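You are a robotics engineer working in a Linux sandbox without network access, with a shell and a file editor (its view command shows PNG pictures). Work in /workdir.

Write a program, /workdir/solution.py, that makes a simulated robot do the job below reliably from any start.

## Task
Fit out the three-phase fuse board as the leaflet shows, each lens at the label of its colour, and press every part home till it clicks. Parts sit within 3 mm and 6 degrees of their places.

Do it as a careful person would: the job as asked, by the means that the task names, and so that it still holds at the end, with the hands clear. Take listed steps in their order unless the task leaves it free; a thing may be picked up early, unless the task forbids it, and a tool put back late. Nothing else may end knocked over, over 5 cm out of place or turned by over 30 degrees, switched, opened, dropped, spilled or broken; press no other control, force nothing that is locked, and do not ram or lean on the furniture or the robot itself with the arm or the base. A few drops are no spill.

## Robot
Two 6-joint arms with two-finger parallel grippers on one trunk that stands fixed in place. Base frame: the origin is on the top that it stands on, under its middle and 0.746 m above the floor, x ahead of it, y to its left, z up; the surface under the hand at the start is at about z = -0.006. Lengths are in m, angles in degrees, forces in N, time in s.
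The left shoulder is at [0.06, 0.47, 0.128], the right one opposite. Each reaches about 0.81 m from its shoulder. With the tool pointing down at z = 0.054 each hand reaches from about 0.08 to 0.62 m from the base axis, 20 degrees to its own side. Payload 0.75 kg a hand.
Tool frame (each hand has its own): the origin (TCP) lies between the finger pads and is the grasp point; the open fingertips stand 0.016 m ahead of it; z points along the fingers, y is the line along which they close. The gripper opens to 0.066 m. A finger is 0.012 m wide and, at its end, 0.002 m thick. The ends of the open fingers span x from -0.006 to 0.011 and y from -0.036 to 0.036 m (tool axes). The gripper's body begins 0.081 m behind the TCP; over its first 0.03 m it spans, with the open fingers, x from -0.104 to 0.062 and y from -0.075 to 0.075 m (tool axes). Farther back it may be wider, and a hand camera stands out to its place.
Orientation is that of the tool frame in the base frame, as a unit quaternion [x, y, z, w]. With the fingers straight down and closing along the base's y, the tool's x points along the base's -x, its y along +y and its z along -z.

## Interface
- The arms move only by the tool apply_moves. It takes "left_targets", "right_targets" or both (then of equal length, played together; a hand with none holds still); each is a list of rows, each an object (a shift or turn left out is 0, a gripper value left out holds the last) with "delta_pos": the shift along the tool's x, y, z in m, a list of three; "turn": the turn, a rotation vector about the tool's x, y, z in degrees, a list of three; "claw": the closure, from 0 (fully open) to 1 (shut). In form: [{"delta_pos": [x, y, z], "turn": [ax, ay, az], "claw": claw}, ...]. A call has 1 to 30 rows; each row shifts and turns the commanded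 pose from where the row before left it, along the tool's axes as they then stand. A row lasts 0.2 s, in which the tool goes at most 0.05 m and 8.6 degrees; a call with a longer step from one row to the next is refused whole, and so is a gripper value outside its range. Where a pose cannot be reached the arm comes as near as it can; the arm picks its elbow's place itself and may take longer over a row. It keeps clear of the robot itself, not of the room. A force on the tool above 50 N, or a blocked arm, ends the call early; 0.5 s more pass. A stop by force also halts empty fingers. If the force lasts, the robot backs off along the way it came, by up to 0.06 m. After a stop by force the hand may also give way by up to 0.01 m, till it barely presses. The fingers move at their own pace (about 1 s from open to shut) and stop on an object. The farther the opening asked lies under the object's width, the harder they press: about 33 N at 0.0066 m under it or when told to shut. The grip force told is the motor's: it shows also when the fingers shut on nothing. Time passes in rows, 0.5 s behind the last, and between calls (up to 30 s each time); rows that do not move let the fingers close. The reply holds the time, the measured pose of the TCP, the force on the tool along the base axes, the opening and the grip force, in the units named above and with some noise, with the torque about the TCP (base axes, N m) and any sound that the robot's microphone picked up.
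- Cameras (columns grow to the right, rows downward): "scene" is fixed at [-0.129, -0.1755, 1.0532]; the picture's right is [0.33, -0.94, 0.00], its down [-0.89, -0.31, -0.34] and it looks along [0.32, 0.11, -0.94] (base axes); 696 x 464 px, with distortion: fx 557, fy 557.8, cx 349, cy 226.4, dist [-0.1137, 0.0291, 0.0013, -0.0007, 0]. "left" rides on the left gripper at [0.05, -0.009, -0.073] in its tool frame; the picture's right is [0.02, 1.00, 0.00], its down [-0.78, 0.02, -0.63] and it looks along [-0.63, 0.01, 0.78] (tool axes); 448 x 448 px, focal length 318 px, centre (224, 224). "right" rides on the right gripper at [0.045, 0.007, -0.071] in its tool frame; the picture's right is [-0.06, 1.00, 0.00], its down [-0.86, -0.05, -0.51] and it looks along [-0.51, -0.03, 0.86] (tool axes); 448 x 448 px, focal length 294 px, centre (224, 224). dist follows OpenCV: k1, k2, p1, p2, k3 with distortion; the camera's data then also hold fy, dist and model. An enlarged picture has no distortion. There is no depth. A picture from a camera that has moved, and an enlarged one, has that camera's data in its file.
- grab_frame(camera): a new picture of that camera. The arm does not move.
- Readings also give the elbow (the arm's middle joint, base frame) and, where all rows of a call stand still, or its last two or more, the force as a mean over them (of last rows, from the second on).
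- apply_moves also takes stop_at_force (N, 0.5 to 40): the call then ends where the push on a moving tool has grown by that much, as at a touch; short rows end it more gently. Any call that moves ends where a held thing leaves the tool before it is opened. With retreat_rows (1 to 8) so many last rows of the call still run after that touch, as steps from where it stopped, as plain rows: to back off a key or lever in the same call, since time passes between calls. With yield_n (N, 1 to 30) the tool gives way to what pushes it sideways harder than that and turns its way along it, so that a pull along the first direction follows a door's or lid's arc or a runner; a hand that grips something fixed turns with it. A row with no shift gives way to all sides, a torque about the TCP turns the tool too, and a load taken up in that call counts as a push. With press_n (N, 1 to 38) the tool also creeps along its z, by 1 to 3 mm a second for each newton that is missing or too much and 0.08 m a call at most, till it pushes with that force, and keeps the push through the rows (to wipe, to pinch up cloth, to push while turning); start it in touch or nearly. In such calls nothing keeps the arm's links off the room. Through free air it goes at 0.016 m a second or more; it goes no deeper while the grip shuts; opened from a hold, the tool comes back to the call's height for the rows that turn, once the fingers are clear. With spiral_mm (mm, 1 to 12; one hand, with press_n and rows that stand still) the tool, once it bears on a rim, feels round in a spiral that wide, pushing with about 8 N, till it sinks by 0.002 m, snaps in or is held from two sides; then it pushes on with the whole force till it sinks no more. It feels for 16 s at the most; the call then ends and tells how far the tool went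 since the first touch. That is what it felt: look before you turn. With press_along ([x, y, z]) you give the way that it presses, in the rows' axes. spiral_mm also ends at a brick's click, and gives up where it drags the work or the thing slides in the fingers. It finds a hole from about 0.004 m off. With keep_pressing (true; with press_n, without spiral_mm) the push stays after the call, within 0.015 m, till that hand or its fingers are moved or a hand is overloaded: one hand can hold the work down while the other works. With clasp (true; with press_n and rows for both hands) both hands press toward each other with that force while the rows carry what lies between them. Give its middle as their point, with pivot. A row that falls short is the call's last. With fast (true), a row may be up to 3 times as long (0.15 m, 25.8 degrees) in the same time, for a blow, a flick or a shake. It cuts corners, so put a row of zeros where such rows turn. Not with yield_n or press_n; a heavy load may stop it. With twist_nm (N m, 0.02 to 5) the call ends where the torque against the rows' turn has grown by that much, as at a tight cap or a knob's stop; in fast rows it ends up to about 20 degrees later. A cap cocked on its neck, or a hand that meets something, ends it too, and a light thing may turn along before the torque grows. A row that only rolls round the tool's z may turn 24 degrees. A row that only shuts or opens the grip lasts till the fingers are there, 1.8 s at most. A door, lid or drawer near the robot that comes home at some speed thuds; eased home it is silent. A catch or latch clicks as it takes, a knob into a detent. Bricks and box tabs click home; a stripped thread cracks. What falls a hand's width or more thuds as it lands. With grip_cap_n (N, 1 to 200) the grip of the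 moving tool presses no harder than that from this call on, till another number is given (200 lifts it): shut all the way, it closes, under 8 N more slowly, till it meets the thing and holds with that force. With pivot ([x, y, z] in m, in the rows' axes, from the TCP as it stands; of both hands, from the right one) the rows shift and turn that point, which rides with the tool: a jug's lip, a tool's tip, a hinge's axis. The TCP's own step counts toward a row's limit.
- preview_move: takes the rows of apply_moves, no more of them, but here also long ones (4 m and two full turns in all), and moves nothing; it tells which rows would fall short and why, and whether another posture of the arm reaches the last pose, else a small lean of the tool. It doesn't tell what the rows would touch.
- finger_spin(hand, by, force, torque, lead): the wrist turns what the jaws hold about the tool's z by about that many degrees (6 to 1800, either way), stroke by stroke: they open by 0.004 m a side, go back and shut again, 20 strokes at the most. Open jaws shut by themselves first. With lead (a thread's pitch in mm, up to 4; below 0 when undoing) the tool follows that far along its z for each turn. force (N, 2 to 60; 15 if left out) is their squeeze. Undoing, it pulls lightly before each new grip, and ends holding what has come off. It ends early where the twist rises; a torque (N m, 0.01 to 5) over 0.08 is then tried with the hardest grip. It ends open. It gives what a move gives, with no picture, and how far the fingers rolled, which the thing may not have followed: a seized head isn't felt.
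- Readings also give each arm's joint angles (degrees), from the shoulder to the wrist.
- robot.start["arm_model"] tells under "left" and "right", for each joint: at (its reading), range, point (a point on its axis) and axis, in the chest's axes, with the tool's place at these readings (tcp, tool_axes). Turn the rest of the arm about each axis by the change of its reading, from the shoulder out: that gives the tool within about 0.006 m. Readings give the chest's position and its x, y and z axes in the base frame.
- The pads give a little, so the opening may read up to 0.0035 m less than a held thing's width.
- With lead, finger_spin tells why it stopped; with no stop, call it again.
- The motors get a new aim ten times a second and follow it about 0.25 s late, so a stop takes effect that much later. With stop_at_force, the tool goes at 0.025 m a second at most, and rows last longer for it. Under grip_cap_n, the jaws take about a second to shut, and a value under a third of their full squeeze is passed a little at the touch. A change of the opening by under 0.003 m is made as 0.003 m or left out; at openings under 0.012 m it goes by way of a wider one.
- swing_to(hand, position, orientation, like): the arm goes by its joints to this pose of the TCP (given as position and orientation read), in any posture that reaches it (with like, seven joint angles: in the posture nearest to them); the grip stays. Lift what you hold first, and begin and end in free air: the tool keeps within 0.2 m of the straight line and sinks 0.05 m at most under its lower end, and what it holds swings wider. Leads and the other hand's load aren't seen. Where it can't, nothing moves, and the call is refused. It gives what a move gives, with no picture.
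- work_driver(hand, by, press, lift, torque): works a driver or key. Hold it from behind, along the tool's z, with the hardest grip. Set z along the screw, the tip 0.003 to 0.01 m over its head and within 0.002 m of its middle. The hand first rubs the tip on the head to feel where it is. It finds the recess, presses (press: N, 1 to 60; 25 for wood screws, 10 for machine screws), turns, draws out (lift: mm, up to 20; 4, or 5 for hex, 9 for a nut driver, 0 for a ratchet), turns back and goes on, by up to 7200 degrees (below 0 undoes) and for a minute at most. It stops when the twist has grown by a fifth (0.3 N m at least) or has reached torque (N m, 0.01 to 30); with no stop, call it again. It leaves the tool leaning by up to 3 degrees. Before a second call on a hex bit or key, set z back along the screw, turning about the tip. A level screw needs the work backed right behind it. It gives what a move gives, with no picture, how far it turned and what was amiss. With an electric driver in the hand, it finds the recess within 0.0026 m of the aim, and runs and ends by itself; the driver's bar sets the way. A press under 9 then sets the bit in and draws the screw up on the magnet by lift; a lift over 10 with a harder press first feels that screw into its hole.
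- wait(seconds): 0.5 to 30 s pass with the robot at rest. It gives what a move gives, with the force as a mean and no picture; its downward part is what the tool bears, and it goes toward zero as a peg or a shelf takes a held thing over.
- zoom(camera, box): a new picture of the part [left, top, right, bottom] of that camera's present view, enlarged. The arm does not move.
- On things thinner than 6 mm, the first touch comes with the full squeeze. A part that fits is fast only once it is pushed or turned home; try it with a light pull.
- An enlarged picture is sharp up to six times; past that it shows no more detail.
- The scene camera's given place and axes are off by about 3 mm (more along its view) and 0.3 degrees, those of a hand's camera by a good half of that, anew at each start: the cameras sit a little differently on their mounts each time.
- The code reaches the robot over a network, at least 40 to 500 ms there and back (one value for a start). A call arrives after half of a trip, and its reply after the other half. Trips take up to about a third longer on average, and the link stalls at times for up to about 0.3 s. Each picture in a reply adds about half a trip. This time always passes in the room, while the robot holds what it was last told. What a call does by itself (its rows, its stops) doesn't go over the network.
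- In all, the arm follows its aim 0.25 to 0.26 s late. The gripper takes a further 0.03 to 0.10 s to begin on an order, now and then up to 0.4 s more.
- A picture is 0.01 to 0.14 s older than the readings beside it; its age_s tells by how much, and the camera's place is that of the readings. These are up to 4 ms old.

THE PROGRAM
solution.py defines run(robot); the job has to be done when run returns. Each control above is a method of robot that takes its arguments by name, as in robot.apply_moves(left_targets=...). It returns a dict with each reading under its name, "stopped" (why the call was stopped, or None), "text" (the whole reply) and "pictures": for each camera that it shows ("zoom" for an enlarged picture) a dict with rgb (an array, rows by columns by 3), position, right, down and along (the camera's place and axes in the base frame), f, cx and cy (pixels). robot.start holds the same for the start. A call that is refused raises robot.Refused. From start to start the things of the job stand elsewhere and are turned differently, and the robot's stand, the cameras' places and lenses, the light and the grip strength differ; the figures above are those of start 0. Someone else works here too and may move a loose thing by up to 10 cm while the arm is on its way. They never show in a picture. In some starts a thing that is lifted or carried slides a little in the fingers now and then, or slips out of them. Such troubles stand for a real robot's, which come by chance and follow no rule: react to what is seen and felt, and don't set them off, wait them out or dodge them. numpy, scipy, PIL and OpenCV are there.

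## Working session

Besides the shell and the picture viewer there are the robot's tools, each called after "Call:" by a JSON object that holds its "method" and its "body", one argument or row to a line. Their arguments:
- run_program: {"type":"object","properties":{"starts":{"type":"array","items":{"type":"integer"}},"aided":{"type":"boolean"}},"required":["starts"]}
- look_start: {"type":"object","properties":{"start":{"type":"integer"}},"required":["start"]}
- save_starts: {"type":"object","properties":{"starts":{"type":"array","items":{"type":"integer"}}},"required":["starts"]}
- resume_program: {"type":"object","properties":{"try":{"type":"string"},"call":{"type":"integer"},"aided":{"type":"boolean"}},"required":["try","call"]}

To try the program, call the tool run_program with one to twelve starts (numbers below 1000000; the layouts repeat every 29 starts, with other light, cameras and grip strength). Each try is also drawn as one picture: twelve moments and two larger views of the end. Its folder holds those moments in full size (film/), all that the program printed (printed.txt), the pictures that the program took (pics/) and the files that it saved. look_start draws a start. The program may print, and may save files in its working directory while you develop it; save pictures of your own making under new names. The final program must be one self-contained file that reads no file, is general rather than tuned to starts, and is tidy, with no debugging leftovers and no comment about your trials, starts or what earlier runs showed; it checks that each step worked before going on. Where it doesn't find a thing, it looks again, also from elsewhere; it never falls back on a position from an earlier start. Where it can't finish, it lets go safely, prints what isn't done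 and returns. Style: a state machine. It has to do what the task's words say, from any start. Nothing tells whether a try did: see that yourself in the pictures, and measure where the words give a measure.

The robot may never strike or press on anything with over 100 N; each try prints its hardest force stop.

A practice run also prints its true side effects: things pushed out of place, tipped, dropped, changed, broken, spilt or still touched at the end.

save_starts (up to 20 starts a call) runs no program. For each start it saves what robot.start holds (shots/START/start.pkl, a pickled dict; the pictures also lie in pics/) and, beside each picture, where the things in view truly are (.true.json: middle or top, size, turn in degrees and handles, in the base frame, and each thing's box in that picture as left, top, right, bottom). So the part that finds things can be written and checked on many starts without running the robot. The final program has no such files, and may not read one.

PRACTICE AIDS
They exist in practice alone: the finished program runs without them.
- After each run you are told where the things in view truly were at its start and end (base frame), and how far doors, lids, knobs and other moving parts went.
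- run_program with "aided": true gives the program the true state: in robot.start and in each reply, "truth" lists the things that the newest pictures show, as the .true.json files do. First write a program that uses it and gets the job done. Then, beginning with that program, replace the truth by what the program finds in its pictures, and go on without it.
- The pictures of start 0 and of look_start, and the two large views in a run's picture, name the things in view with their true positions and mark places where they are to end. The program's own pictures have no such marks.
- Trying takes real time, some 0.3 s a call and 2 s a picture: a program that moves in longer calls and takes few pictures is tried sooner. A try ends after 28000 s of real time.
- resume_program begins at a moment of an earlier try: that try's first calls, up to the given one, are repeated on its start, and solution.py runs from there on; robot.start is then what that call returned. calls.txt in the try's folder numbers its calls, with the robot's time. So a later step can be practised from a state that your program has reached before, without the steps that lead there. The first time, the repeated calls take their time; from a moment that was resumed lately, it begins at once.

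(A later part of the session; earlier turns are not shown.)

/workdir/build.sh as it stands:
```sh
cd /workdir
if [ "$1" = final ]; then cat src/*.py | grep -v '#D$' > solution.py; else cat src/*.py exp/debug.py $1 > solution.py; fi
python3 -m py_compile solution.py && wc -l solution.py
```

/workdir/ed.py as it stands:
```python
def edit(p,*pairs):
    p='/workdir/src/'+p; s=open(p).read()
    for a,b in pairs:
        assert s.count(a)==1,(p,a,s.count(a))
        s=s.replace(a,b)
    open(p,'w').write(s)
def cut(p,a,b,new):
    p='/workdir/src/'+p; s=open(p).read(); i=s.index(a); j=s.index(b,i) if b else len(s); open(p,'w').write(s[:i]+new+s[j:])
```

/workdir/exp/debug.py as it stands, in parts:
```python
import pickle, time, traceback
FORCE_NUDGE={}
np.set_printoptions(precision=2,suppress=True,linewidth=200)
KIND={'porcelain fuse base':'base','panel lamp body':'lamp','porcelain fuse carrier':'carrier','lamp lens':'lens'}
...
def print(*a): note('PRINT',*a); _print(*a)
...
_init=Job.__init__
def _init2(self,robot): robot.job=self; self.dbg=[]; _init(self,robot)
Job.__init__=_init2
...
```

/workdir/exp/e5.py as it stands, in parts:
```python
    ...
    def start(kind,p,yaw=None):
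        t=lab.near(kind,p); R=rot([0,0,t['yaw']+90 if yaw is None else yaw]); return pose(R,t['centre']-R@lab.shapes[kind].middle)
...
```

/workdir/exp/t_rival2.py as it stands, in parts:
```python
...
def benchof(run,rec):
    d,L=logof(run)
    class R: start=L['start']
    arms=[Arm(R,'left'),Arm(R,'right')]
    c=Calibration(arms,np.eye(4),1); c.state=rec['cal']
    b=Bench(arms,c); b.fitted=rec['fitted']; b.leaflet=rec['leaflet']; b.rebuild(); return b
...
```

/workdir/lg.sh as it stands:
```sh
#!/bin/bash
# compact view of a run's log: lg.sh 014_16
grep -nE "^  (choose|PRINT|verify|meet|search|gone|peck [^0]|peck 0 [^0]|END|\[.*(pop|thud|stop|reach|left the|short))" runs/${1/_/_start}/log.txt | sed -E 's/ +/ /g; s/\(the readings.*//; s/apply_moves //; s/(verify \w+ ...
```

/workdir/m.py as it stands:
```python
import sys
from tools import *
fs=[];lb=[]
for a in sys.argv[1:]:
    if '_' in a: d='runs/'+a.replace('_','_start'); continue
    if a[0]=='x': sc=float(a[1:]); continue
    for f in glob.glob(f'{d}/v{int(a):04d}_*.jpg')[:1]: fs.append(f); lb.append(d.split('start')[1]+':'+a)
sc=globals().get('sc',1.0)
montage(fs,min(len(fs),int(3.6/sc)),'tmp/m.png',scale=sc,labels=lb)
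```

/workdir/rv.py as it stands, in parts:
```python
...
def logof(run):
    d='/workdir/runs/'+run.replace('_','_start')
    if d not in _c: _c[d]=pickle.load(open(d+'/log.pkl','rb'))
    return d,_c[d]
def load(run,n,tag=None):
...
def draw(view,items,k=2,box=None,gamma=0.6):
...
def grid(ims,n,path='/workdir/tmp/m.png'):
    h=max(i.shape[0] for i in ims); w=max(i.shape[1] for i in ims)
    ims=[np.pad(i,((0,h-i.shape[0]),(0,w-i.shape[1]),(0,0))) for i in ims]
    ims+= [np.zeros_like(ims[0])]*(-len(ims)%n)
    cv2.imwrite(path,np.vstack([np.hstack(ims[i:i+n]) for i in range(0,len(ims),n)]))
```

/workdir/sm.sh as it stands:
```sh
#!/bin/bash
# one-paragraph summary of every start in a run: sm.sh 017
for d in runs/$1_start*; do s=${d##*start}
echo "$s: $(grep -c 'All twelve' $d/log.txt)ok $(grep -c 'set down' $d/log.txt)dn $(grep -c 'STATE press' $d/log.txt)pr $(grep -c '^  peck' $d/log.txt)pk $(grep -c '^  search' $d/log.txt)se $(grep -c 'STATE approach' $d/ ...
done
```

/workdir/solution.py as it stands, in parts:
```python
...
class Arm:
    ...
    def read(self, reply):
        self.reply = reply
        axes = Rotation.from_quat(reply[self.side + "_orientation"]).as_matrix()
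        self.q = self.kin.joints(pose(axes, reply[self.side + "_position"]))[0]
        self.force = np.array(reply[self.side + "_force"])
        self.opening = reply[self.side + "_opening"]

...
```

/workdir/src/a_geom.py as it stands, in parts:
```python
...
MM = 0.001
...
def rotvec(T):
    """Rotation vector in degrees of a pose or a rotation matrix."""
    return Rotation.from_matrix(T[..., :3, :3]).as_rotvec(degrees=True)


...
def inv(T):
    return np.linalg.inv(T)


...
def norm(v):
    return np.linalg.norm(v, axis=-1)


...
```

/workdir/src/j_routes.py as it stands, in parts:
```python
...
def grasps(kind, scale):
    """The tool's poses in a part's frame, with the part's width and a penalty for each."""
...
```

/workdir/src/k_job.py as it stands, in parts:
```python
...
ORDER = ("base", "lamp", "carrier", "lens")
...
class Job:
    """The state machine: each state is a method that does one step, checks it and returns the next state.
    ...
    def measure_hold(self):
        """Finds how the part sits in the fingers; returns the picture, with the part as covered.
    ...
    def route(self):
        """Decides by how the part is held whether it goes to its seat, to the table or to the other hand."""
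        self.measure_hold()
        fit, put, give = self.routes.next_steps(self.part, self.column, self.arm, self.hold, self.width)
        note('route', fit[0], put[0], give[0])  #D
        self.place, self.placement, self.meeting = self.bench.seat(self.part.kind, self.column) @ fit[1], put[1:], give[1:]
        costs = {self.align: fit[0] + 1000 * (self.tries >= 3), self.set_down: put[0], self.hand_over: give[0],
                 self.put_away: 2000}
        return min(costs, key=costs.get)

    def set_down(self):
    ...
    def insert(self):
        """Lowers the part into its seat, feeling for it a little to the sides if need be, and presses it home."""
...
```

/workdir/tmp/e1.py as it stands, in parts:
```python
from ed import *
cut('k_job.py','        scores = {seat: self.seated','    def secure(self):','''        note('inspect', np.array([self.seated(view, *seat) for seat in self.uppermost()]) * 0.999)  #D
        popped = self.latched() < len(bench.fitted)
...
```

```bash
cd /workdir && n=$(grep -n "cannot be made" runs/021_start86/log.txt | head -1 | cut -d: -f1); sed -n "$((n-16)),$((n+22))p" runs/021_start86/log.txt | cut -c1-140; ls runs/021_start86/*hold* | tail -8; grep -l "cannot be made out in" runs/01[5-9]*/log.txt runs/02*/log.txt
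```

```text
  board 0.91 2279.8 [0.2 -1.0 -0.3] [0.07 0.49 -0.18]
  verify lens True 1
414 t634 STATE choose
  choose lens 1 50.0 right [0.18 -0.45 0.02] tilt 154.6 y(0,6)p150 lean 27.8
414 t634 STATE approach
  refit 0.99 94.8 1 [-1.0 -1.6 -2.4] [1.4 -0.4 -0.1] 0
416 t638 STATE grasp
  pre [0.1 -0.1 -20.7]
  at [0.7 1.0 0.4] [-0.11 0.08 -0.33] [0.5 -2.1 4.0]
  closed 29.3 30.2
421 t646 STATE route
  hold 0.57 [-2.6 0.3 -0.8] [1.7 0.5 0.0] -2.76
  route inf inf 26.8
422 t646 STATE hand_over
  meet y(3,5)p150 x(0,7)p20 ([80 2 119 -107 34 121] 29.6) ([-45 12 105 -84 64 -150] 23.6)
  hold 0.49 [-2.7 0.1 -1.0] [0.47 0.49 -0.11] -2.76
  PRINT hand_over: the lens cannot be made out in the fingers
424 t652 STATE recover
425 t653 STATE route
  hold 0.48 [-2.7 0.1 -1.0] [0.64 0.48 -0.07] -2.76
  PRINT route: the lens cannot be made out in the fingers
426 t653 STATE recover
427 t655 STATE route
  hold 0.49 [-2.7 0.1 -1.0] [0.57 0.48 -0.08] -2.76
  PRINT route: the lens cannot be made out in the fingers
428 t655 STATE recover
429 t656 STATE route
  hold 0.5 [-2.7 0.1 -1.0] [0.51 0.48 -0.06] -2.76
  PRINT route: the lens cannot be made out in the fingers
430 t656 STATE recover
431 t658 STATE route
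  hold 0.48 [-2.6 0.1 -1.0] [0.67 0.47 -0.07] -2.76
  PRINT route: the lens cannot be made out in the fingers
432 t658 STATE recover
433 t659 STATE set_down
  set down [0.12 -0.30 -0.00] 0 150.4
  PRINT set_down: a pose is out of the right arm's reach
433 t659 STATE recover
434 t660 STATE set_down
runs/021_start86/v0375_hold.jpg
runs/021_start86/v0398_hold.jpg
runs/021_start86/v0422_hold.jpg
runs/021_start86/v0424_badhold.jpg
runs/021_start86/v0426_badhold.jpg
runs/021_start86/v0428_badhold.jpg
runs/021_start86/v0430_badhold.jpg
runs/021_start86/v0432_badhold.jpg
runs/018_start62/log.txt
runs/021_start86/log.txt
```

```bash
cd /workdir && cat > exp/t_hold3.py <<'EOF'
import sys,time; sys.path.insert(0,'/workdir'); sys.path.insert(0,'/workdir/exp')
from t_rival2 import *
import re
ims=[]
cases=[('021_86',422,'hold'),('021_86',424,'badhold')]
d,L=logof('018_62'); cases+=[('018_62',r['n'],'badhold') for r in L['views'] if r['tag']=='badhold'][:2]
for run,n,tag in cases:
    v,rec=load(run,n,tag); b=benchof(run,rec); d,L=logof(run)
    kind=None
    for l in open(d+'/log.txt'):
        if l[0].isdigit() and int(l.split()[0])>n: break
        if l.startswith('  choose'): kind=l.split()[1]
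    class O: pass
    j=Job.__new__(Job); j.arm=O(); j.arm.T=rec['tool']; j.arm.opening=rec['opening']; j.arm.look=lambda: v
    j.routes=O(); j.routes.shape=b.shapes[kind]; j.part=O(); j.part.kind=kind
    H=inv(rec['items'][0])@rec['tool']; holds=grasps(kind,b.scale)[0]
    j.hold=j.planned_hold=min(holds,key=lambda h:norm(rotvec(inv(h)@H))+norm((h-H)[:3,3])/MM)
    t=time.process_time()
    try: j.measure_hold(); T=j.part.T; print(run,n,kind,'ok',rotvec(inv(j.planned_hold)@j.hold))
    except Mishap as e: print(run,n,e); T=rec['items'][0]
    print(time.process_time()-t)
    ims.append(draw(v,[(b.shapes[kind],T)],k=1))
grid(ims,4)
EOF
python3 exp/t_hold3.py
```

```text
021_86 422 lens ok [ 0.25 39.11  0.08]
0.690815695
021_86 424 lens ok [ 0.13 39.71 -0.08]
0.6892369949999999
018_62 344 carrier ok [-0.75 -0.88 -0.05]
0.23733326099999985
018_62 347 the fuse carrier cannot be made out in the fingers
0.9044999979999999
```

View /workdir/tmp/m.png

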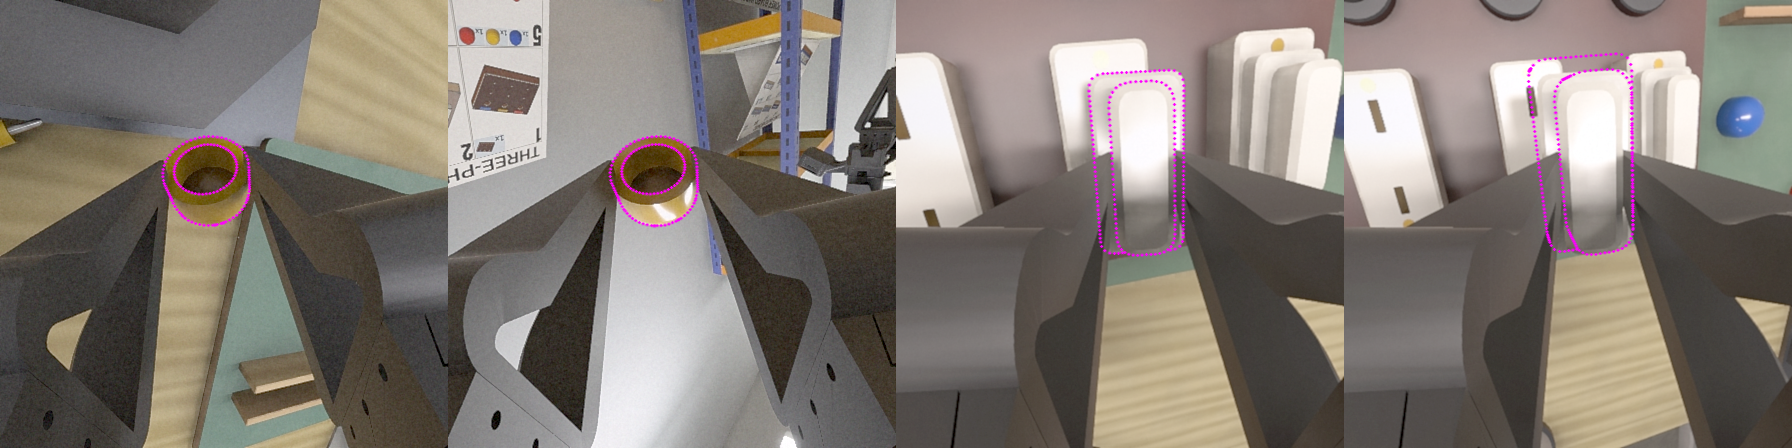

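```bash
cd /workdir && PYTHONPATH=. python3 - <<'EOF'
from ed import *
edit('k_job.py',('''        return min(costs, key=costs.get)
''','''        if FORCE_AWAY.pop(self.part.kind, 0): return self.put_away  #D
        return min(costs, key=costs.get)
'''))
s=open('exp/debug.py').read()
s=s.replace("FORCE_NUDGE={}\n","FORCE_NUDGE={}; FORCE_AWAY={}\n")
s=s.replace("def _init2(self,robot): robot.job=self;","def _init2(self,robot): FORCE_AWAY[ORDER[int(robot.start['pictures']['left']['rgb'].sum())%4]]=1; robot.job=self;")
open('exp/debug.py','w').write(s)
EOF
bash build.sh && python3 -c "import ast;ast.parse(open('solution.py').read())"; wc -l solution.py
```

```text
2100 solution.py
2100 solution.py
```

Call:
{"method": "run_program", "body": {
  "starts": [83,86,75,78,88,89,90,91,92,93,94,95],
  "aided": true
}}

```text
start 83: the program ran to its end; ended at 1099 s after 751 calls; force stops 0; side effects: none; picture: runs/022_start83/film.png
truly, at the start (base frame, m): porcelain fuse base middle [0.247, 0.43, 0.018], turned 4.0 degrees; porcelain fuse base middle [0.445, 0.337, 0.018], turned -126.0 degrees; porcelain fuse base middle [0.378, 0.259, 0.027], turned -42.0 degrees; panel lamp body middle [0.445, -0.137, 0.031], turned -122.0 degrees; panel lamp body middle [0.23, -0.017, 0.03], turned 17.0 degrees; panel lamp body middle [0.361, -0.336, 0.019], turned 114.0 degrees; porcelain fuse carrier middle [0.325, 0.406, 0.023], turned 79.0 degrees; porcelain fuse carrier middle [0.189, 0.352, 0.023], turned -34.0 degrees; porcelain fuse carrier middle [0.268, 0.231, 0.03], turned 23.0 degrees; lamp lens middle [0.24, -0.209, 0.021], turned 110.0 degrees; lamp lens middle [0.318, -0.156, 0.021], turned -45.0 degrees; yellow link lead middle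 [0.318, -0.494, 0.0]; three-phase fuse board middle [0.344, 0.048, 0.03], turned -85.0 degrees; fuse board kit board middle [0.344, 0.048, 0.015], turned -85.0 degrees
truly, at the end (base frame, m): porcelain fuse base middle [0.318, 0.046, 0.063], turned 96.0 degrees; porcelain fuse base middle [0.324, -0.024, 0.063], turned -84.0 degrees; porcelain fuse base middle [0.311, 0.116, 0.063], turned -84.0 degrees; panel lamp body middle [0.395, 0.054, 0.061], turned -75.0 degrees; panel lamp body middle [0.366, 0.142, 0.081], turned -8.0 degrees; panel lamp body middle [0.402, -0.016, 0.061], turned 107.0 degrees; porcelain fuse carrier middle [0.309, 0.116, 0.086], turned -84.0 degrees; porcelain fuse carrier middle [0.322, -0.024, 0.086], turned 96.0 degrees; porcelain fuse carrier middle [0.316, 0.046, 0.086], turned 96.0 degrees; lamp lens middle [0.348, 0.154, 0.075], turned 19.0 degrees; lamp lens middle [0.394, 0.054, 0.083], turned -154.0 degrees; lamp lens middle [0.401, -0.016, 0.083], turned -21.0 degrees; yellow link plug middle [0.26, -0.466, 0.002], turned 85.0 degrees; yellow link plug middle [0.236, -0.481, 0.002], turned 68.0 degrees; yellow link lead middle [0.318, -0.494, 0.0]; yellow link plug middle [0.189, 0.606, 0.002], turned 146.0 degrees

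start 86: the program ran to its end; ended at 1120 s after 846 calls; force stops 1, the hardest at 58 N; side effects: none; picture: runs/022_start86/film.png
truly, at the start (base frame, m): porcelain fuse base middle [0.43, 0.297, 0.017], turned -42.0 degrees; porcelain fuse base middle [0.389, 0.191, 0.025], turned 85.0 degrees; porcelain fuse base middle [0.4, 0.122, 0.025], turned 82.0 degrees; panel lamp body middle [0.351, -0.221, 0.031], turned 109.0 degrees; panel lamp body middle [0.196, -0.053, 0.029], turned -56.0 degrees; panel lamp body middle [0.312, -0.305, 0.03], turned 104.0 degrees; porcelain fuse carrier middle [0.279, 0.35, 0.011], turned 31.0 degrees; porcelain fuse carrier middle [0.187, 0.301, 0.011], turned 139.0 degrees; porcelain fuse carrier middle [0.278, 0.137, 0.028], turned -95.0 degrees; lamp lens middle [0.263, -0.211, 0.02], turned 40.0 degrees; lamp lens middle [0.245, -0.284, 0.02], turned 13.0 degrees; three-phase fuse board middle [0.317, -0.047, 0.029], turned -95.0 degrees; fuse board kit board middle [0.317, -0.047, 0.015], turned -95.0 degrees; fuse board leaflet middle [0.573, -0.04, 0.13], turned -99.0 degrees; yellow link plug middle [0.293, 0.43, 0.002], turned 145.0 degrees; yellow link plug middle [0.207, 0.48, 0.002], turned 115.0 degrees
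truly, at the end (base frame, m): porcelain fuse base middle [0.292, -0.044, 0.056], turned -94.0 degrees; porcelain fuse base middle [0.286, -0.11, 0.056], turned -95.0 degrees; porcelain fuse carrier middle [0.292, -0.044, 0.077], turned -94.0 degrees; porcelain fuse carrier middle [0.286, -0.11, 0.077], turned 85.0 degrees; lamp lens middle [0.366, -0.05, 0.069], turned -109.0 degrees; lamp lens middle [0.36, -0.117, 0.069], turned 9.0 degrees; yellow link plug middle [0.207, 0.48, 0.002], turned 115.0 degrees; yellow link plug middle [0.293, 0.43, 0.002], turned 145.0 degrees; yellow link lead middle [0.299, 0.509, -0.001]; yellow link plug middle [0.178, -0.521, 0.002], turned 26.0 degrees; yellow link lead middle [0.212, -0.596, 0.0]; yellow link plug middle [0.134, -0.598, 0.002], turned 79.0 degrees

start 75: the program ran to its end; ended at 946 s after 539 calls; force stops 1, the hardest at 58 N; side effects: none; picture: runs/022_start75/film.png
truly, at the start (base frame, m): porcelain fuse base middle [0.281, 0.419, 0.016], turned -169.0 degrees; porcelain fuse base middle [0.193, 0.386, 0.022], turned 135.0 degrees; porcelain fuse base middle [0.412, 0.273, 0.023], turned 37.0 degrees; panel lamp body middle [0.472, -0.162, 0.028], turned -66.0 degrees; panel lamp body middle [0.334, -0.291, 0.028], turned 116.0 degrees; panel lamp body middle [0.466, -0.26, 0.028], turned 95.0 degrees; porcelain fuse carrier middle [0.133, 0.292, 0.013], turned 145.0 degrees; porcelain fuse carrier middle [0.337, 0.284, 0.025], turned 42.0 degrees; porcelain fuse carrier middle [0.272, 0.222, 0.027], turned 108.0 degrees; lamp lens middle [0.267, -0.235, 0.018], turned -153.0 degrees; lamp lens middle [0.26, -0.317, 0.018], turned 10.0 degrees; lamp lens middle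 [0.318, -0.157, 0.018], turned 134.0 degrees; three-phase fuse board middle [0.34, 0.044, 0.028], turned -84.0 degrees; fuse board kit board middle [0.34, 0.044, 0.013], turned -84.0 degrees; fuse board leaflet middle [0.589, 0.137, 0.13], turned -84.0 degrees; yellow link lead middle [0.318, -0.402, -0.004]
truly, at the end (base frame, m): porcelain fuse base middle [0.304, 0.112, 0.057], turned 96.0 degrees; porcelain fuse base middle [0.319, -0.031, 0.057], turned 96.0 degrees; porcelain fuse base middle [0.311, 0.041, 0.057], turned -84.0 degrees; panel lamp body middle [0.398, -0.022, 0.048], turned -30.0 degrees; panel lamp body middle [0.383, 0.12, 0.048], turned 104.0 degrees; panel lamp body middle [0.391, 0.049, 0.048], turned -6.0 degrees; porcelain fuse carrier middle [0.319, -0.031, 0.08], turned -84.0 degrees; porcelain fuse carrier middle [0.304, 0.112, 0.08], turned 96.0 degrees; porcelain fuse carrier middle [0.312, 0.041, 0.08], turned 96.0 degrees; lamp lens middle [0.383, 0.12, 0.071], turned -115.0 degrees; lamp lens middle [0.391, 0.049, 0.071], turned 136.0 degrees; lamp lens middle [0.398, -0.022, 0.071], turned 95.0 degrees; yellow link plug middle [0.231, -0.464, -0.001], turned 127.0 degrees; yellow link plug middle [0.339, -0.466, -0.001], turned 160.0 degrees; yellow link plug middle [0.223, 0.553, -0.001], turned 113.0 degrees; yellow link lead middle [0.318, -0.402, -0.004]

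start 78: the program ran to its end; ended at 973 s after 723 calls; force stops 1, the hardest at 53 N; side effects: none; picture: runs/022_start78/film.png
truly, at the start (base frame, m): porcelain fuse base middle [0.34, 0.274, 0.017], turned 43.0 degrees; porcelain fuse base middle [0.527, 0.205, 0.013], turned -180.0 degrees; porcelain fuse base middle [0.448, 0.055, 0.022], turned 106.0 degrees; panel lamp body middle [0.305, -0.327, 0.029], turned -98.0 degrees; panel lamp body middle [0.427, -0.501, 0.017], turned -117.0 degrees; panel lamp body middle [0.183, -0.275, 0.017], turned 87.0 degrees; porcelain fuse carrier middle [0.245, 0.297, 0.01], turned 118.0 degrees; porcelain fuse carrier middle [0.174, 0.139, 0.015], turned -147.0 degrees; porcelain fuse carrier middle [0.292, 0.081, 0.028], turned 21.0 degrees; lamp lens middle [0.231, -0.388, 0.019], turned 159.0 degrees; lamp lens middle [0.214, -0.487, 0.008], turned -26.0 degrees; lamp lens middle [0.315, -0.255, 0.019], turned 173.0 degrees; three-phase fuse board middle [0.341, -0.108, 0.028], turned -93.0 degrees; fuse board kit board middle [0.341, -0.108, 0.014], turned -93.0 degrees; fuse board leaflet middle [0.598, -0.132, 0.125], turned -90.0 degrees; yellow link plug middle [0.293, 0.396, 0.001], turned 143.0 degrees
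truly, at the end (base frame, m): porcelain fuse base middle [0.317, -0.037, 0.057], turned -92.0 degrees; porcelain fuse base middle [0.314, -0.106, 0.057], turned -93.0 degrees; porcelain fuse base middle [0.311, -0.175, 0.057], turned -93.0 degrees; panel lamp body middle [0.394, -0.041, 0.048], turned 79.0 degrees; panel lamp body middle [0.391, -0.11, 0.048], turned -105.0 degrees; panel lamp body middle [0.388, -0.179, 0.048], turned 85.0 degrees; porcelain fuse carrier middle [0.314, -0.106, 0.079], turned -93.0 degrees; porcelain fuse carrier middle [0.311, -0.175, 0.079], turned 87.0 degrees; porcelain fuse carrier middle [0.317, -0.037, 0.079], turned -92.0 degrees; lamp lens middle [0.394, -0.041, 0.07], turned -171.0 degrees; lamp lens middle [0.391, -0.11, 0.07], turned -41.0 degrees; lamp lens middle [0.388, -0.179, 0.07], turned -11.0 degrees; yellow link plug middle [0.279, 0.44, 0.001], turned 123.0 degrees; yellow link plug middle [0.293, 0.396, 0.001], turned 143.0 degrees; yellow link lead middle [0.353, 0.452, -0.002]; yellow link plug middle [0.197, -0.588, 0.001], turned 51.0 degrees

start 88: the program ran to its end; ended at 991 s after 586 calls; force stops 0; side effects: none; picture: runs/022_start88/film.png
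truly, at the start (base frame, m): porcelain fuse base middle [0.416, 0.356, 0.024], turned 4.0 degrees; porcelain fuse base middle [0.373, 0.272, 0.02], turned 81.0 degrees; porcelain fuse base middle [0.434, 0.195, 0.022], turned 113.0 degrees; panel lamp body middle [0.445, -0.176, 0.028], turned -52.0 degrees; panel lamp body middle [0.476, -0.23, 0.028], turned 78.0 degrees; panel lamp body middle [0.441, -0.297, 0.028], turned 20.0 degrees; porcelain fuse carrier middle [0.301, 0.391, 0.02], turned 54.0 degrees; porcelain fuse carrier middle [0.165, 0.336, 0.013], turned 131.0 degrees; porcelain fuse carrier middle [0.289, 0.184, 0.02], turned -56.0 degrees; lamp lens middle [0.292, -0.266, 0.018], turned -65.0 degrees; lamp lens middle [0.3, -0.169, 0.018], turned -170.0 degrees; lamp lens middle [0.231, -0.286, 0.018], turned -168.0 degrees; three-phase fuse board middle [0.341, 0.032, 0.027], turned -89.0 degrees; fuse board kit board middle [0.341, 0.032, 0.012], turned -89.0 degrees; fuse board leaflet middle [0.598, 0.035, 0.136], turned -89.0 degrees; yellow link plug middle [0.2, 0.544, -0.002], turned 91.0 degrees
truly, at the end (base frame, m): porcelain fuse base middle [0.314, -0.041, 0.057], turned 91.0 degrees; porcelain fuse base middle [0.313, 0.03, 0.057], turned -89.0 degrees; porcelain fuse base middle [0.312, 0.102, 0.057], turned 91.0 degrees; panel lamp body middle [0.393, 0.031, 0.048], turned 25.0 degrees; panel lamp body middle [0.394, -0.04, 0.048], turned -74.0 degrees; panel lamp body middle [0.392, 0.103, 0.048], turned -104.0 degrees; porcelain fuse carrier middle [0.312, 0.102, 0.08], turned -89.0 degrees; porcelain fuse carrier middle [0.314, -0.041, 0.08], turned -89.0 degrees; porcelain fuse carrier middle [0.313, 0.03, 0.08],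 turned 91.0 degrees; lamp lens middle [0.392, 0.104, 0.071], turned 159.0 degrees; lamp lens middle [0.393, 0.031, 0.071], turned 86.0 degrees; lamp lens middle [0.394, -0.04, 0.071], turned -167.0 degrees; yellow link plug middle [0.269, -0.516, -0.002], turned 118.0 degrees; yellow link plug middle [0.2, 0.544, -0.002], turned 91.0 degrees; yellow link plug middle [0.271, -0.554, -0.002], turned 132.0 degrees; yellow link lead middle [0.331, -0.491, -0.005]

start 89: the program ran to its end; ended at 716 s after 483 calls; force stops 0; side effects: none; picture: runs/022_start89/film.png
truly, at the start (base frame, m): porcelain fuse base middle [0.459, 0.251, 0.02], turned -60.0 degrees; porcelain fuse base middle [0.203, -0.031, 0.026], turned 179.0 degrees; porcelain fuse base middle [0.368, 0.154, 0.025], turned 77.0 degrees; panel lamp body middle [0.399, -0.245, 0.032], turned 148.0 degrees; panel lamp body middle [0.42, -0.42, 0.032], turned -166.0 degrees; panel lamp body middle [0.396, -0.331, 0.032], turned 65.0 degrees; porcelain fuse carrier middle [0.323, 0.262, 0.025], turned 24.0 degrees; porcelain fuse carrier middle [0.247, 0.25, 0.025], turned 164.0 degrees; porcelain fuse carrier middle [0.277, 0.124, 0.031], turned -35.0 degrees; lamp lens middle [0.298, -0.245, 0.022], turned -157.0 degrees; lamp lens middle [0.174, -0.379, 0.022], turned -6.0 degrees; lamp lens middle [0.262, -0.279, 0.022], turned -52.0 degrees; three-phase fuse board middle [0.321, -0.06, 0.031], turned -94.0 degrees; fuse board kit board middle [0.321, -0.06, 0.017], turned -94.0 degrees; fuse board leaflet middle [0.572, -0.113, 0.124], turned -91.0 degrees; yellow link plug middle [0.258, 0.425, 0.004], turned 110.0 degrees
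truly, at the end (base frame, m): porcelain fuse base middle [0.295, -0.058, 0.059], turned -93.0 degrees; porcelain fuse base middle [0.29, -0.125, 0.059], turned 86.0 degrees; porcelain fuse base middle [0.299, 0.009, 0.059], turned 87.0 degrees; panel lamp body middle [0.365, -0.13, 0.05], turned 24.0 degrees; panel lamp body middle [0.374, 0.004, 0.05], turned 124.0 degrees; porcelain fuse carrier middle [0.29, -0.125, 0.081], turned 86.0 degrees; porcelain fuse carrier middle [0.295, -0.058, 0.081], turned 87.0 degrees; porcelain fuse carrier middle [0.299, 0.009, 0.08], turned -93.0 degrees; yellow link plug middle [0.258, 0.425, 0.004], turned 110.0 degrees; yellow link lead middle [0.325, 0.466, 0.001]; yellow link plug middle [0.199, -0.583, 0.004], turned 28.0 degrees; yellow link lead middle [0.202, -0.642, 0.003]

start 90: the program ran to its end; ended at 874 s after 511 calls; force stops 0; side effects: none; picture: runs/022_start90/film.png
truly, at the start (base frame, m): porcelain fuse base middle [0.467, 0.436, 0.012], turned 56.0 degrees; porcelain fuse base middle [0.195, 0.347, 0.012], turned -123.0 degrees; porcelain fuse base middle [0.429, 0.25, 0.017], turned 110.0 degrees; panel lamp body middle [0.419, -0.111, 0.025], turned 69.0 degrees; panel lamp body middle [0.427, -0.19, 0.024], turned 7.0 degrees; panel lamp body middle [0.465, -0.279, 0.013], turned -111.0 degrees; porcelain fuse carrier middle [0.312, 0.373, 0.017], turned 14.0 degrees; porcelain fuse carrier middle [0.209, 0.421, 0.017], turned -20.0 degrees; porcelain fuse carrier middle [0.308, 0.262, 0.017], turned -55.0 degrees; lamp lens middle [0.23, -0.135, 0.014], turned 66.0 degrees; lamp lens middle [0.276, -0.253, 0.014], turned 5.0 degrees; lamp lens middle [0.316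, -0.105, 0.014], turned 178.0 degrees; three-phase fuse board middle [0.336, 0.096, 0.023], turned -89.0 degrees; fuse board kit board middle [0.336, 0.096, 0.009], turned -89.0 degrees; yellow link plug middle [0.252, 0.607, -0.004], turned 117.0 degrees; fuse board leaflet middle [0.602, 0.157, 0.117], turned -85.0 degrees
truly, at the end (base frame, m): porcelain fuse base middle [0.307, 0.163, 0.051], turned -90.0 degrees; porcelain fuse base middle [0.31, 0.027, 0.051], turned -89.0 degrees; porcelain fuse base middle [0.308, 0.095, 0.051], turned -89.0 degrees; panel lamp body middle [0.384, 0.096, 0.043], turned 127.0 degrees; panel lamp body middle [0.383, 0.164, 0.043], turned 7.0 degrees; panel lamp body middle [0.385, 0.028, 0.043], turned 159.0 degrees; porcelain fuse carrier middle [0.308, 0.163, 0.073], turned -90.0 degrees; porcelain fuse carrier middle [0.309, 0.095, 0.073], turned 91.0 degrees; porcelain fuse carrier middle [0.31, 0.027, 0.074], turned 91.0 degrees; lamp lens middle [0.383, 0.164, 0.065], turned -11.0 degrees; lamp lens middle [0.384, 0.096, 0.065], turned -115.0 degrees; lamp lens middle [0.385, 0.028, 0.065], turned -153.0 degrees; yellow link plug middle [0.247, -0.479, -0.004], turned 100.0 degrees; yellow link plug middle [0.234, -0.446, -0.004], turned 94.0 degrees; yellow link lead middle [0.308, -0.439, -0.005]; yellow link plug middle [0.252, 0.607, -0.004], turned 117.0 degrees

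start 91: the program ran to its end; ended at 827 s after 574 calls; force stops 0; side effects: none; picture: runs/022_start91/film.png
truly, at the start (base frame, m): porcelain fuse base middle [0.222, 0.338, 0.009], turned 104.0 degrees; porcelain fuse base middle [0.373, 0.251, 0.023], turned 148.0 degrees; porcelain fuse base middle [0.393, 0.14, 0.023], turned 164.0 degrees; panel lamp body middle [0.437, -0.197, 0.027], turned 14.0 degrees; panel lamp body middle [0.483, -0.271, 0.027], turned -147.0 degrees; panel lamp body middle [0.387, -0.327, 0.027], turned -61.0 degrees; porcelain fuse carrier middle [0.232, 0.274, 0.02], turned 135.0 degrees; porcelain fuse carrier middle [0.514, 0.248, 0.008], turned -131.0 degrees; porcelain fuse carrier middle [0.289, 0.136, 0.026], turned 6.0 degrees; lamp lens middle [0.254, -0.327, 0.017], turned 87.0 degrees; lamp lens middle [0.26, -0.468, 0.006], turned 24.0 degrees; lamp lens middle [0.329, -0.231, 0.017], turned 91.0 degrees; three-phase fuse board middle [0.354, -0.049, 0.026], turned -88.0 degrees; fuse board kit board middle [0.354, -0.049, 0.012], turned -88.0 degrees; fuse board leaflet middle [0.615, -0.044, 0.13], turned -87.0 degrees; yellow link plug middle [0.222, 0.453, -0.002], turned 101.0 degrees
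truly, at the end (base frame, m): porcelain fuse base middle [0.329, -0.12, 0.055], turned -88.0 degrees; porcelain fuse base middle [0.327, -0.05, 0.055], turned 93.0 degrees; porcelain fuse base middle [0.324, 0.019, 0.055], turned 92.0 degrees; panel lamp body middle [0.401, 0.023, 0.046], turned 162.0 degrees; panel lamp body middle [0.404, -0.047, 0.046], turned 20.0 degrees; panel lamp body middle [0.407, -0.117, 0.046], turned -59.0 degrees; porcelain fuse carrier middle [0.329, -0.12, 0.078], turned 92.0 degrees; porcelain fuse carrier middle [0.327, -0.05, 0.077], turned 93.0 degrees; porcelain fuse carrier middle [0.324, 0.019, 0.077], turned -88.0 degrees; lamp lens middle [0.401, 0.022, 0.068], turned -65.0 degrees; lamp lens middle [0.404, -0.047, 0.068], turned -121.0 degrees; lamp lens middle [0.407, -0.117, 0.068], turned 19.0 degrees; yellow link plug middle [0.222, 0.453, -0.002], turned 101.0 degrees; yellow link plug middle [0.205, 0.461, -0.002], turned 123.0 degrees; yellow link lead middle [0.281, 0.493, -0.005]; yellow link plug middle [0.292, -0.571, -0.002], turned 132.0 degrees

start 92: the program ran to its end; ended at 685 s after 499 calls; force stops 0; side effects: none; picture: runs/022_start92/film.png
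truly, at the start (base frame, m): porcelain fuse base middle [0.287, 0.297, 0.026], turned -82.0 degrees; porcelain fuse base middle [0.176, 0.24, 0.026], turned 150.0 degrees; porcelain fuse base middle [0.356, 0.132, 0.028], turned -120.0 degrees; panel lamp body middle [0.444, -0.213, 0.033], turned 141.0 degrees; panel lamp body middle [0.499, -0.365, 0.032], turned 112.0 degrees; panel lamp body middle [0.367, -0.377, 0.032], turned -106.0 degrees; porcelain fuse carrier middle [0.255, 0.211, 0.025], turned 75.0 degrees; porcelain fuse carrier middle [0.381, 0.345, 0.013], turned 84.0 degrees; porcelain fuse carrier middle [0.256, 0.113, 0.031], turned -165.0 degrees; lamp lens middle [0.312, -0.265, 0.022], turned 127.0 degrees; lamp lens middle [0.261, -0.403, 0.022], turned -79.0 degrees; lamp lens middle [0.276, -0.35, 0.022], turned 148.0 degrees; three-phase fuse board middle [0.336, -0.062, 0.031], turned -81.0 degrees; fuse board kit board middle [0.336, -0.062, 0.017], turned -81.0 degrees; fuse board leaflet middle [0.588, -0.053, 0.14], turned -80.0 degrees; yellow link plug middle [0.179, 0.422, 0.003], turned 100.0 degrees
truly, at the end (base frame, m): porcelain fuse base middle [0.296, 0.002, 0.064], turned -81.0 degrees; porcelain fuse base middle [0.307, -0.066, 0.064], turned -80.0 degrees; porcelain fuse base middle [0.318, -0.135, 0.064], turned 99.0 degrees; panel lamp body middle [0.373, 0.015, 0.062], turned -148.0 degrees; panel lamp body middle [0.384, -0.054, 0.062], turned 46.0 degrees; panel lamp body middle [0.395, -0.123, 0.062], turned -97.0 degrees; porcelain fuse carrier middle [0.316, -0.135, 0.087], turned -81.0 degrees; porcelain fuse carrier middle [0.305, -0.066, 0.087], turned 100.0 degrees; porcelain fuse carrier middle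 [0.294, 0.002, 0.087], turned 99.0 degrees; lamp lens middle [0.371, 0.014, 0.084], turned -58.0 degrees; lamp lens middle [0.382, -0.054, 0.084], turned 170.0 degrees; lamp lens middle [0.393, -0.123, 0.084], turned -129.0 degrees; yellow link lead middle [0.253, 0.469, 0.001]; yellow link plug middle [0.183, 0.5, 0.003], turned 122.0 degrees; yellow link plug middle [0.179, 0.422, 0.003], turned 100.0 degrees; yellow link plug middle [0.364, -0.559, 0.003], turned 109.0 degrees

start 93: the program ran to its end; ended at 736 s after 511 calls; force stops 0; side effects: none; picture: runs/022_start93/film.png
truly, at the start (base frame, m): porcelain fuse base middle [0.37, 0.22, 0.021], turned -11.0 degrees; porcelain fuse base middle [0.392, 0.108, 0.028], turned -93.0 degrees; porcelain fuse base middle [0.441, 0.034, 0.025], turned 31.0 degrees; panel lamp body middle [0.439, -0.324, 0.032], turned -35.0 degrees; panel lamp body middle [0.409, -0.524, 0.021], turned -62.0 degrees; panel lamp body middle [0.167, -0.209, 0.021], turned 34.0 degrees; porcelain fuse carrier middle [0.508, 0.164, 0.013], turned -32.0 degrees; porcelain fuse carrier middle [0.271, 0.258, 0.013], turned 83.0 degrees; porcelain fuse carrier middle [0.337, 0.054, 0.025], turned 140.0 degrees; lamp lens middle [0.286, -0.308, 0.023], turned 45.0 degrees; lamp lens middle [0.249, -0.459, 0.023], turned 43.0 degrees; three-phase fuse board middle [0.326, -0.141, 0.032], turned -93.0 degrees; fuse board kit board middle [0.326, -0.141, 0.017], turned -93.0 degrees; fuse board leaflet middle [0.589, -0.151, 0.138], turned -93.0 degrees; yellow link lead middle [0.273, 0.339, 0.001]
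truly, at the end (base frame, m): porcelain fuse base middle [0.302, -0.07, 0.06], turned -93.0 degrees; porcelain fuse base middle [0.294, -0.208, 0.06], turned 87.0 degrees; porcelain fuse base middle [0.298, -0.139, 0.06], turned 87.0 degrees; panel lamp body middle [0.371, -0.213, 0.052], turned -35.0 degrees; panel lamp body middle [0.379, -0.074, 0.052], turned -66.0 degrees; panel lamp body middle [0.375, -0.143, 0.052], turned 31.0 degrees; porcelain fuse carrier middle [0.302, -0.07, 0.083], turned 87.0 degrees; porcelain fuse carrier middle [0.295, -0.208, 0.083], turned 87.0 degrees; porcelain fuse carrier middle [0.298, -0.139, 0.083], turned 87.0 degrees; lamp lens middle [0.379, -0.074, 0.074], turned -105.0 degrees; lamp lens middle [0.375, -0.143, 0.074], turned -3.0 degrees; lamp lens middle [0.371, -0.213, 0.074], turned 40.0 degrees; yellow link plug middle [0.289, 0.414, 0.004], turned 21.0 degrees; yellow link lead middle [0.273, 0.339, 0.001]; yellow link lead middle [0.2, -0.646, 0.001]; three-phase fuse board middle [0.325, -0.141, 0.032], turned -93.0 degrees

start 94: the program ran to its end; ended at 797 s after 592 calls; force stops 0; side effects: none; picture: runs/022_start94/film.png
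truly, at the start (base frame, m): porcelain fuse base middle [0.16, 0.162, 0.012], turned 9.0 degrees; porcelain fuse base middle [0.456, 0.208, 0.019], turned 69.0 degrees; porcelain fuse base middle [0.407, 0.017, 0.024], turned 88.0 degrees; panel lamp body middle [0.445, -0.232, 0.03], turned -105.0 degrees; panel lamp body middle [0.202, -0.327, 0.03], turned -50.0 degrees; panel lamp body middle [0.305, -0.374, 0.03], turned -108.0 degrees; porcelain fuse carrier middle [0.239, 0.223, 0.024], turned 1.0 degrees; porcelain fuse carrier middle [0.36, 0.246, 0.02], turned 127.0 degrees; porcelain fuse carrier middle [0.27, 0.052, 0.029], turned 85.0 degrees; lamp lens middle [0.213, -0.415, 0.021], turned -82.0 degrees; lamp lens middle [0.307, -0.291, 0.021], turned -98.0 degrees; lamp lens middle [0.214, -0.48, 0.021], turned 99.0 degrees; three-phase fuse board middle [0.32, -0.128, 0.03], turned -89.0 degrees; fuse board kit board middle [0.32, -0.128, 0.016], turned -89.0 degrees; fuse board leaflet middle [0.58, -0.111, 0.14], turned -90.0 degrees; yellow link lead middle [0.276, 0.361, 0.0]
truly, at the end (base frame, m): porcelain fuse base middle [0.293, -0.06, 0.058], turned 91.0 degrees; porcelain fuse base middle [0.295, -0.196, 0.058], turned 91.0 degrees; porcelain fuse base middle [0.294, -0.128, 0.058], turned -89.0 degrees; panel lamp body middle [0.371, -0.194, 0.049], turned 16.0 degrees; panel lamp body middle [0.368, -0.059, 0.049], turned -48.0 degrees; panel lamp body middle [0.369, -0.127, 0.049], turned -107.0 degrees; porcelain fuse carrier middle [0.295, -0.196, 0.08], turned -89.0 degrees; porcelain fuse carrier middle [0.292, -0.06, 0.08], turned -89.0 degrees; porcelain fuse carrier middle [0.294, -0.128, 0.079], turned -89.0 degrees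; lamp lens middle [0.368, -0.059, 0.071], turned -78.0 degrees; lamp lens middle [0.369, -0.127, 0.071], turned 23.0 degrees; lamp lens middle [0.371, -0.194, 0.071], turned 112.0 degrees; yellow link plug middle [0.24, 0.421, 0.003], turned 61.0 degrees; yellow link plug middle [0.19, 0.39, 0.003], turned 67.0 degrees; yellow link lead middle [0.276, 0.361, 0.0]; yellow link lead middle [0.286, -0.617, 0.0]

start 95: the program ran to its end; ended at 1042 s after 607 calls; force stops 0; side effects: none; picture: runs/022_start95/film.png
truly, at the start (base frame, m): porcelain fuse base middle [0.427, 0.355, 0.009], turned 171.0 degrees; porcelain fuse base middle [0.249, 0.357, 0.009], turned 83.0 degrees; porcelain fuse base middle [0.392, 0.15, 0.021], turned 149.0 degrees; panel lamp body middle [0.447, -0.198, 0.025], turned 40.0 degrees; panel lamp body middle [0.357, -0.418, 0.014], turned -59.0 degrees; panel lamp body middle [0.449, -0.362, 0.025], turned 75.0 degrees; porcelain fuse carrier middle [0.191, 0.265, 0.007], turned -2.0 degrees; porcelain fuse carrier middle [0.184, -0.043, 0.012], turned 96.0 degrees; porcelain fuse carrier middle [0.299, 0.125, 0.018], turned -79.0 degrees; lamp lens middle [0.219, -0.296, 0.016], turned 115.0 degrees; lamp lens middle [0.319, -0.234, 0.016], turned 163.0 degrees; lamp lens middle [0.22, -0.4, 0.016], turned 109.0 degrees; three-phase fuse board middle [0.338, -0.039, 0.025], turned -91.0 degrees; fuse board kit board middle [0.338, -0.039, 0.01], turned -91.0 degrees; fuse board leaflet middle [0.605, -0.067, 0.12], turned -93.0 degrees; yellow link lead middle [0.287, 0.471, -0.006]
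truly, at the end (base frame, m): porcelain fuse base middle [0.311, -0.039, 0.053], turned 90.0 degrees; porcelain fuse base middle [0.31, -0.109, 0.053], turned 89.0 degrees; porcelain fuse base middle [0.311, 0.03, 0.053], turned 90.0 degrees; panel lamp body middle [0.389, 0.029, 0.045], turned -23.0 degrees; panel lamp body middle [0.387, -0.11, 0.045], turned -74.0 degrees; panel lamp body middle [0.388, -0.04, 0.045], turned -164.0 degrees; porcelain fuse carrier middle [0.31, -0.109, 0.076], turned 89.0 degrees; porcelain fuse carrier middle [0.311, -0.039, 0.076], turned 90.0 degrees; porcelain fuse carrier middle [0.312, 0.03, 0.076], turned -90.0 degrees; lamp lens middle [0.389, 0.029, 0.067], turned -157.0 degrees; lamp lens middle [0.388, -0.04, 0.067], turned -18.0 degrees; lamp lens middle [0.387, -0.11, 0.067], turned -176.0 degrees; yellow link plug middle [0.245, 0.493, -0.003], turned 30.0 degrees; yellow link plug middle [0.203, 0.443, -0.003], turned 113.0 degrees; yellow link lead middle [0.287, 0.471, -0.006]; yellow link lead middle [0.252, -0.529, -0.006]
```

```bash
cd /workdir; ./sm.sh 022; ./lg.sh 022_83 | head -70
```

```text
75: 1ok 4dn 1pr 12pk 6se 19ap 0ho | 132:limit at 58|
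78: 1ok 6dn 0pr 17pk 13se 26ap 0ho | 92:left the tool|93:align: the right arm was stopped on its way|132:align: the board cannot be made out|395:insert: the fuse carrier does not enter its seat|527:left the tool|528:grasp: the left arm was stopped|631:robot's body|632:grasp: the right arm was stopped|644:limit at 53|
83: 0ok 3dn 2pr 14pk 28se 18ap 0ho | 74:left the tool|75:grasp: the left arm was stopped|530:verify: the board cannot be made out|532:pop|562:align: the board cannot be made out|820:Not fitted (counted from the left): lens 1|
86: 0ok 6dn 0pr 39pk 6se 20ap 1ho | 589:insert: the lens does not enter its seat|656:insert: the lens does not enter its seat|694:align: the lens does not come over its seat|770:insert: the lens does not enter its seat|777:limit at 58|778:set_down: the right arm was stopped|865:Not fitted (counted from the left): lens 3|
88: 1ok 5dn 2pr 13pk 9se 19ap 0ho | 
89: 1ok 2dn 0pr 12pk 6se 15ap 0ho | 
90: 1ok 4dn 0pr 13pk 4se 17ap 0ho | 
91: 1ok 5dn 1pr 13pk 4se 18ap 1ho | 
92: 1ok 3dn 0pr 12pk 6se 16ap 0ho | 
93: 1ok 4dn 0pr 12pk 5se 18ap 0ho | 
94: 1ok 5dn 0pr 14pk 5se 20ap 0ho | 491:align: the fuse carrier does not come over its seat|495:route: the fuse carrier cannot be made out in the fingers|499:route: the fuse carrier cannot be made out in the fingers|503:route: the fuse carrier cannot be made out in the fingers|
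95: 1ok 4dn 0pr 12pk 15se 22ap 0ho | 
31: search [0.34 -0.02 0.01] 0 7.92
37: search [0.30 0.16 0.01] 0 5.11
39: search [0.28 -0.32 0.01] 1 5.68
44: search [0.20 0.34 0.01] 0 5.21
64: choose base 2 0.77 left [0.44 0.34 0.02] tilt 21.5 y(0,13)p10 lean 16.8
74: [ 76 ['stopped in row 6 (left hand): the held thing left the tool; the commanded pose is now the measured one']
75: PRINT grasp: the left arm was stopped
78: choose base 1 0.45 left [0.25 0.43 0.02] tilt 21.3 y(0,13)p0 lean 21.3
102: search [0.14 0.10 0.01] 0 3.22
110: choose base 1 0 left [0.12 0.10 0.01] tilt 1.2 y(0,13)p0 lean 1.2
131: peck -0.3 0
140: verify base True 1
142: choose base 0 0 left [0.38 0.26 0.03] tilt 0.49 y(0,13)p0 lean 0.49
163: peck -0.3 0
172: verify base True 1
175: search [0.42 0.34 0.01] 0 4.03
181: choose base 2 0.92 left [0.46 0.35 0.02] tilt 24.7 y(0,13)p10 lean 20.8
202: peck -0.3 0
211: verify base True 0.98
213: choose lamp 0 0 left [0.23 -0.02 0.03] tilt 0.25 y(0,5)p0 lean 0.25
235: peck -0.3 0
245: verify lamp True 0.87
247: choose lamp 1 2.06 right [0.44 -0.14 0.03] tilt 10.6 y(0,7)p20 lean 9.41
269: peck -0.3 0
274: peck -1.7 0
280: peck 1.2 0
292: verify lamp False 0.93
301: verify lamp True 0.85
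303: choose lamp 2 0.59 right [0.36 -0.33 0.02] tilt 0.38 y(0,6)p10 lean 9.62
325: peck -0.3 0
335: verify lamp True 0.8
337: choose carrier 2 14.1 left [0.19 0.35 0.02] tilt 110.8 x(0,6)p75 lean 35.8
355: choose carrier 2 1.83 right [0.16 -0.17 0.01] tilt 43.0 y(0,17)p0 lean 43.0
376: peck -0.3 0
389: verify carrier True 0.52
391: choose carrier 1 0 left [0.27 0.23 0.03] tilt 0.76 y(0,17)p0 lean 0.76
412: peck -0.3 0
424: verify carrier True 0.76
426: choose carrier 0 13.7 left [0.32 0.40 0.02] tilt 111.2 x(0,18)p60 lean 51.3
444: choose carrier 0 1.83 left [0.12 0.20 0.01] tilt 43.0 y(0,17)p0 lean 43.0
468: peck -0.3 0
480: verify carrier True 0.75
482: choose lens 0 8 right [0.24 -0.20 0.02] tilt 1.48 y(0,6)p0 lean 1.48
499: choose lens 0 0 left [0.12 -0.05 0.01] tilt 0 y(0,6)p0 lean 0
520: peck -0.3 0
530: PRINT verify: the board cannot be made out
532: [ 489 ['heard: pop']
534: choose lens 0 0 left [0.39 0.12 0.07] tilt 0.48 y(0,6)p0 lean 0.48
539: search [0.30 0.04 0.01] 0 2.62
545: choose lens 1 2.36 right [0.28 -0.36 0.01] tilt 0.35 y(0,7)p20 lean 19.7
562: PRINT align: the board cannot be made out
575: peck -0.3 0
582: [ 531 ["right hand out of reach, approached as far as the arm can: row 1 (row 1: the arm can't take that pose from this postu
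585: verify lens False 1
596: verify lens True 1
598: choose lens 2 0.59 right [0.32 -0.16 0.02] tilt 0.38 y(0,7)p10 lean 9.62
619: peck -0.3 0
628: verify lens True 0.99
631: search [0.34 -0.38 0.01] 1 3.45
638: search [0.44 0.10 0.01] 0 10.6
645: search [0.26 -0.50 0.01] 1 3.92
656: search [0.30 -0.32 0.01] 1 6.16
664: search [0.08 -0.56 0.01] 1 12.3
670: search [0.14 -0.32 0.01] 1 7.74
675: search [0.02 -0.56 0.01] 1 11.7
681: search [0.46 -0.20 0.01] 1 11.8
690: search [0.30 -0.08 0.01] 1 5.48
701: search [0.30 -0.08 0.01] 1 5.49
709: search [0.42 0.04 0.01] 1 4.16
720: search [0.22 -0.14 0.01] 1 5.58
```

```bash
cd /workdir && sed -n 499,545p runs/022_start83/log.txt | grep -v "feel" | cut -c1-130; ls runs/022_start83/v04[789]* | xargs -n1 basename | tr '\n' ' '
```

```text
  choose lens 0 0 left [0.12 -0.05 0.01] tilt 0 y(0,6)p0 lean 0
458 t686 STATE approach
  refit 0.99 62.3 1 [2.6 2.2 0.2] [-0.50 0.25 0.00] 1.13
461 t695 STATE grasp
  pre [0.4 0.4 -19.1]
  at [-1.1 -0.9 -0.4] [0.36 -0.38 -0.16] [0.1 -1.6 3.1]
  closed 29.7 31.7
468 t705 STATE route
  hold 1 [0.79 0.25 -0.53] [0.24 -0.06 -0.03] -2.03
  route 0 8 47.8
469 t705 STATE align
  hover left [-46 26 74 -0 80 -7] lean 0.49
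  hold 0.99 [0.84 0.07 -0.63] [-1.2 0.0 0.1] -2.03
  board 0.87 1647.2 [-0.02 -0.95 -0.36] [-0.15 0.41 0.03]
  hold 0.96 [0.91 -0.00 -0.94] [-2.1 0.2 -0.0] -2.03
  board 0.9 1481.4 [0.1 -1.1 -0.5] [-0.09 0.47 0.08]
  miss 0.2 kin [0.3 0.1 13.3] seen [0.2 0.1 13.7] [0.89 0.04 0.01]
475 t712 STATE insert
  peck -0.3 0 [-0.8 -0.1 7.0] 7.79
  push 0 [-0.5 1.9 3.6] [-0.2 0.4 5.6] [0.10 -0.10 0.12]
  push 0 [0.3 0.5 4.0] [-0.3 0.1 3.9] [-0.08 0.08 -0.10]
  push 0 [2.6 -0.6 5.8] [-0.5 0.2 2.5] [0.17 0.05 -0.10]
  push 0 [-0.7 0.4 8.4] [-0.4 0.3 2.4] [0.17 0.05 -0.10]
  push 11.0 [-0.1 -0.7 14.9] [-0.4 0.4 2.1] [0.10 -0.10 0.01]
  [ 483 apply_moves ['heard: snap']
  push 22.0 [1.1 -3.7 26.8] [-0.7 0.2 1.1] [0.83 -0.10 -0.71]
486 t725 STATE verify
  board 0.48 2342.2 [5.9 -1.3 15.2] [-1.5 -2.5 -1.3]
  PRINT verify: the board cannot be made out
487 t725 STATE recover
  [ 489 apply_moves ['heard: pop']
491 t731 STATE choose
  choose lens 0 0 left [0.39 0.12 0.07] tilt 0.48 y(0,6)p0 lean 0.48
491 t731 STATE approach
  refit 0.07 -40.1 1 [3.9 6.0 3.2] [2.9 -1.2 -0.3] 0
  recognise lamp 135.1 0.5 20.0 1 [0.39 0.12 0.07]
493 t735 STATE search
  search [0.30 0.04 0.01] 0 2.62
  recognise lens 2.91 0.55 16.6 1 [0.35 0.16 0.06]
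  recognise lamp 134.3 0.36 -5.97 1 [0.38 0.15 0.06]
  recognise carrier 6.76 0.33 -16.0 1 [0.27 0.05 0.06]
  recognise base 175.6 0.36 -19.4 0.82 [0.20 0.14 0.02]
499 t739 STATE choose
  choose lens 1 2.36 right [0.28 -0.36 0.01] tilt 0.35 y(0,7)p20 lean 19.7
v0471_board.jpg v0475_board.jpg v0487_board.jpg v0493_refit.jpg v0493_zoom.jpg v0495_scan.jpg v0496_zoom.jpg v0497_zoom.jpg v0498_zoom.jpg v0499_zoom.jpg 
```

```bash
cd /workdir && python3 m.py 022_83 471 475 487 493 495 496
```

```text
(no output)
```

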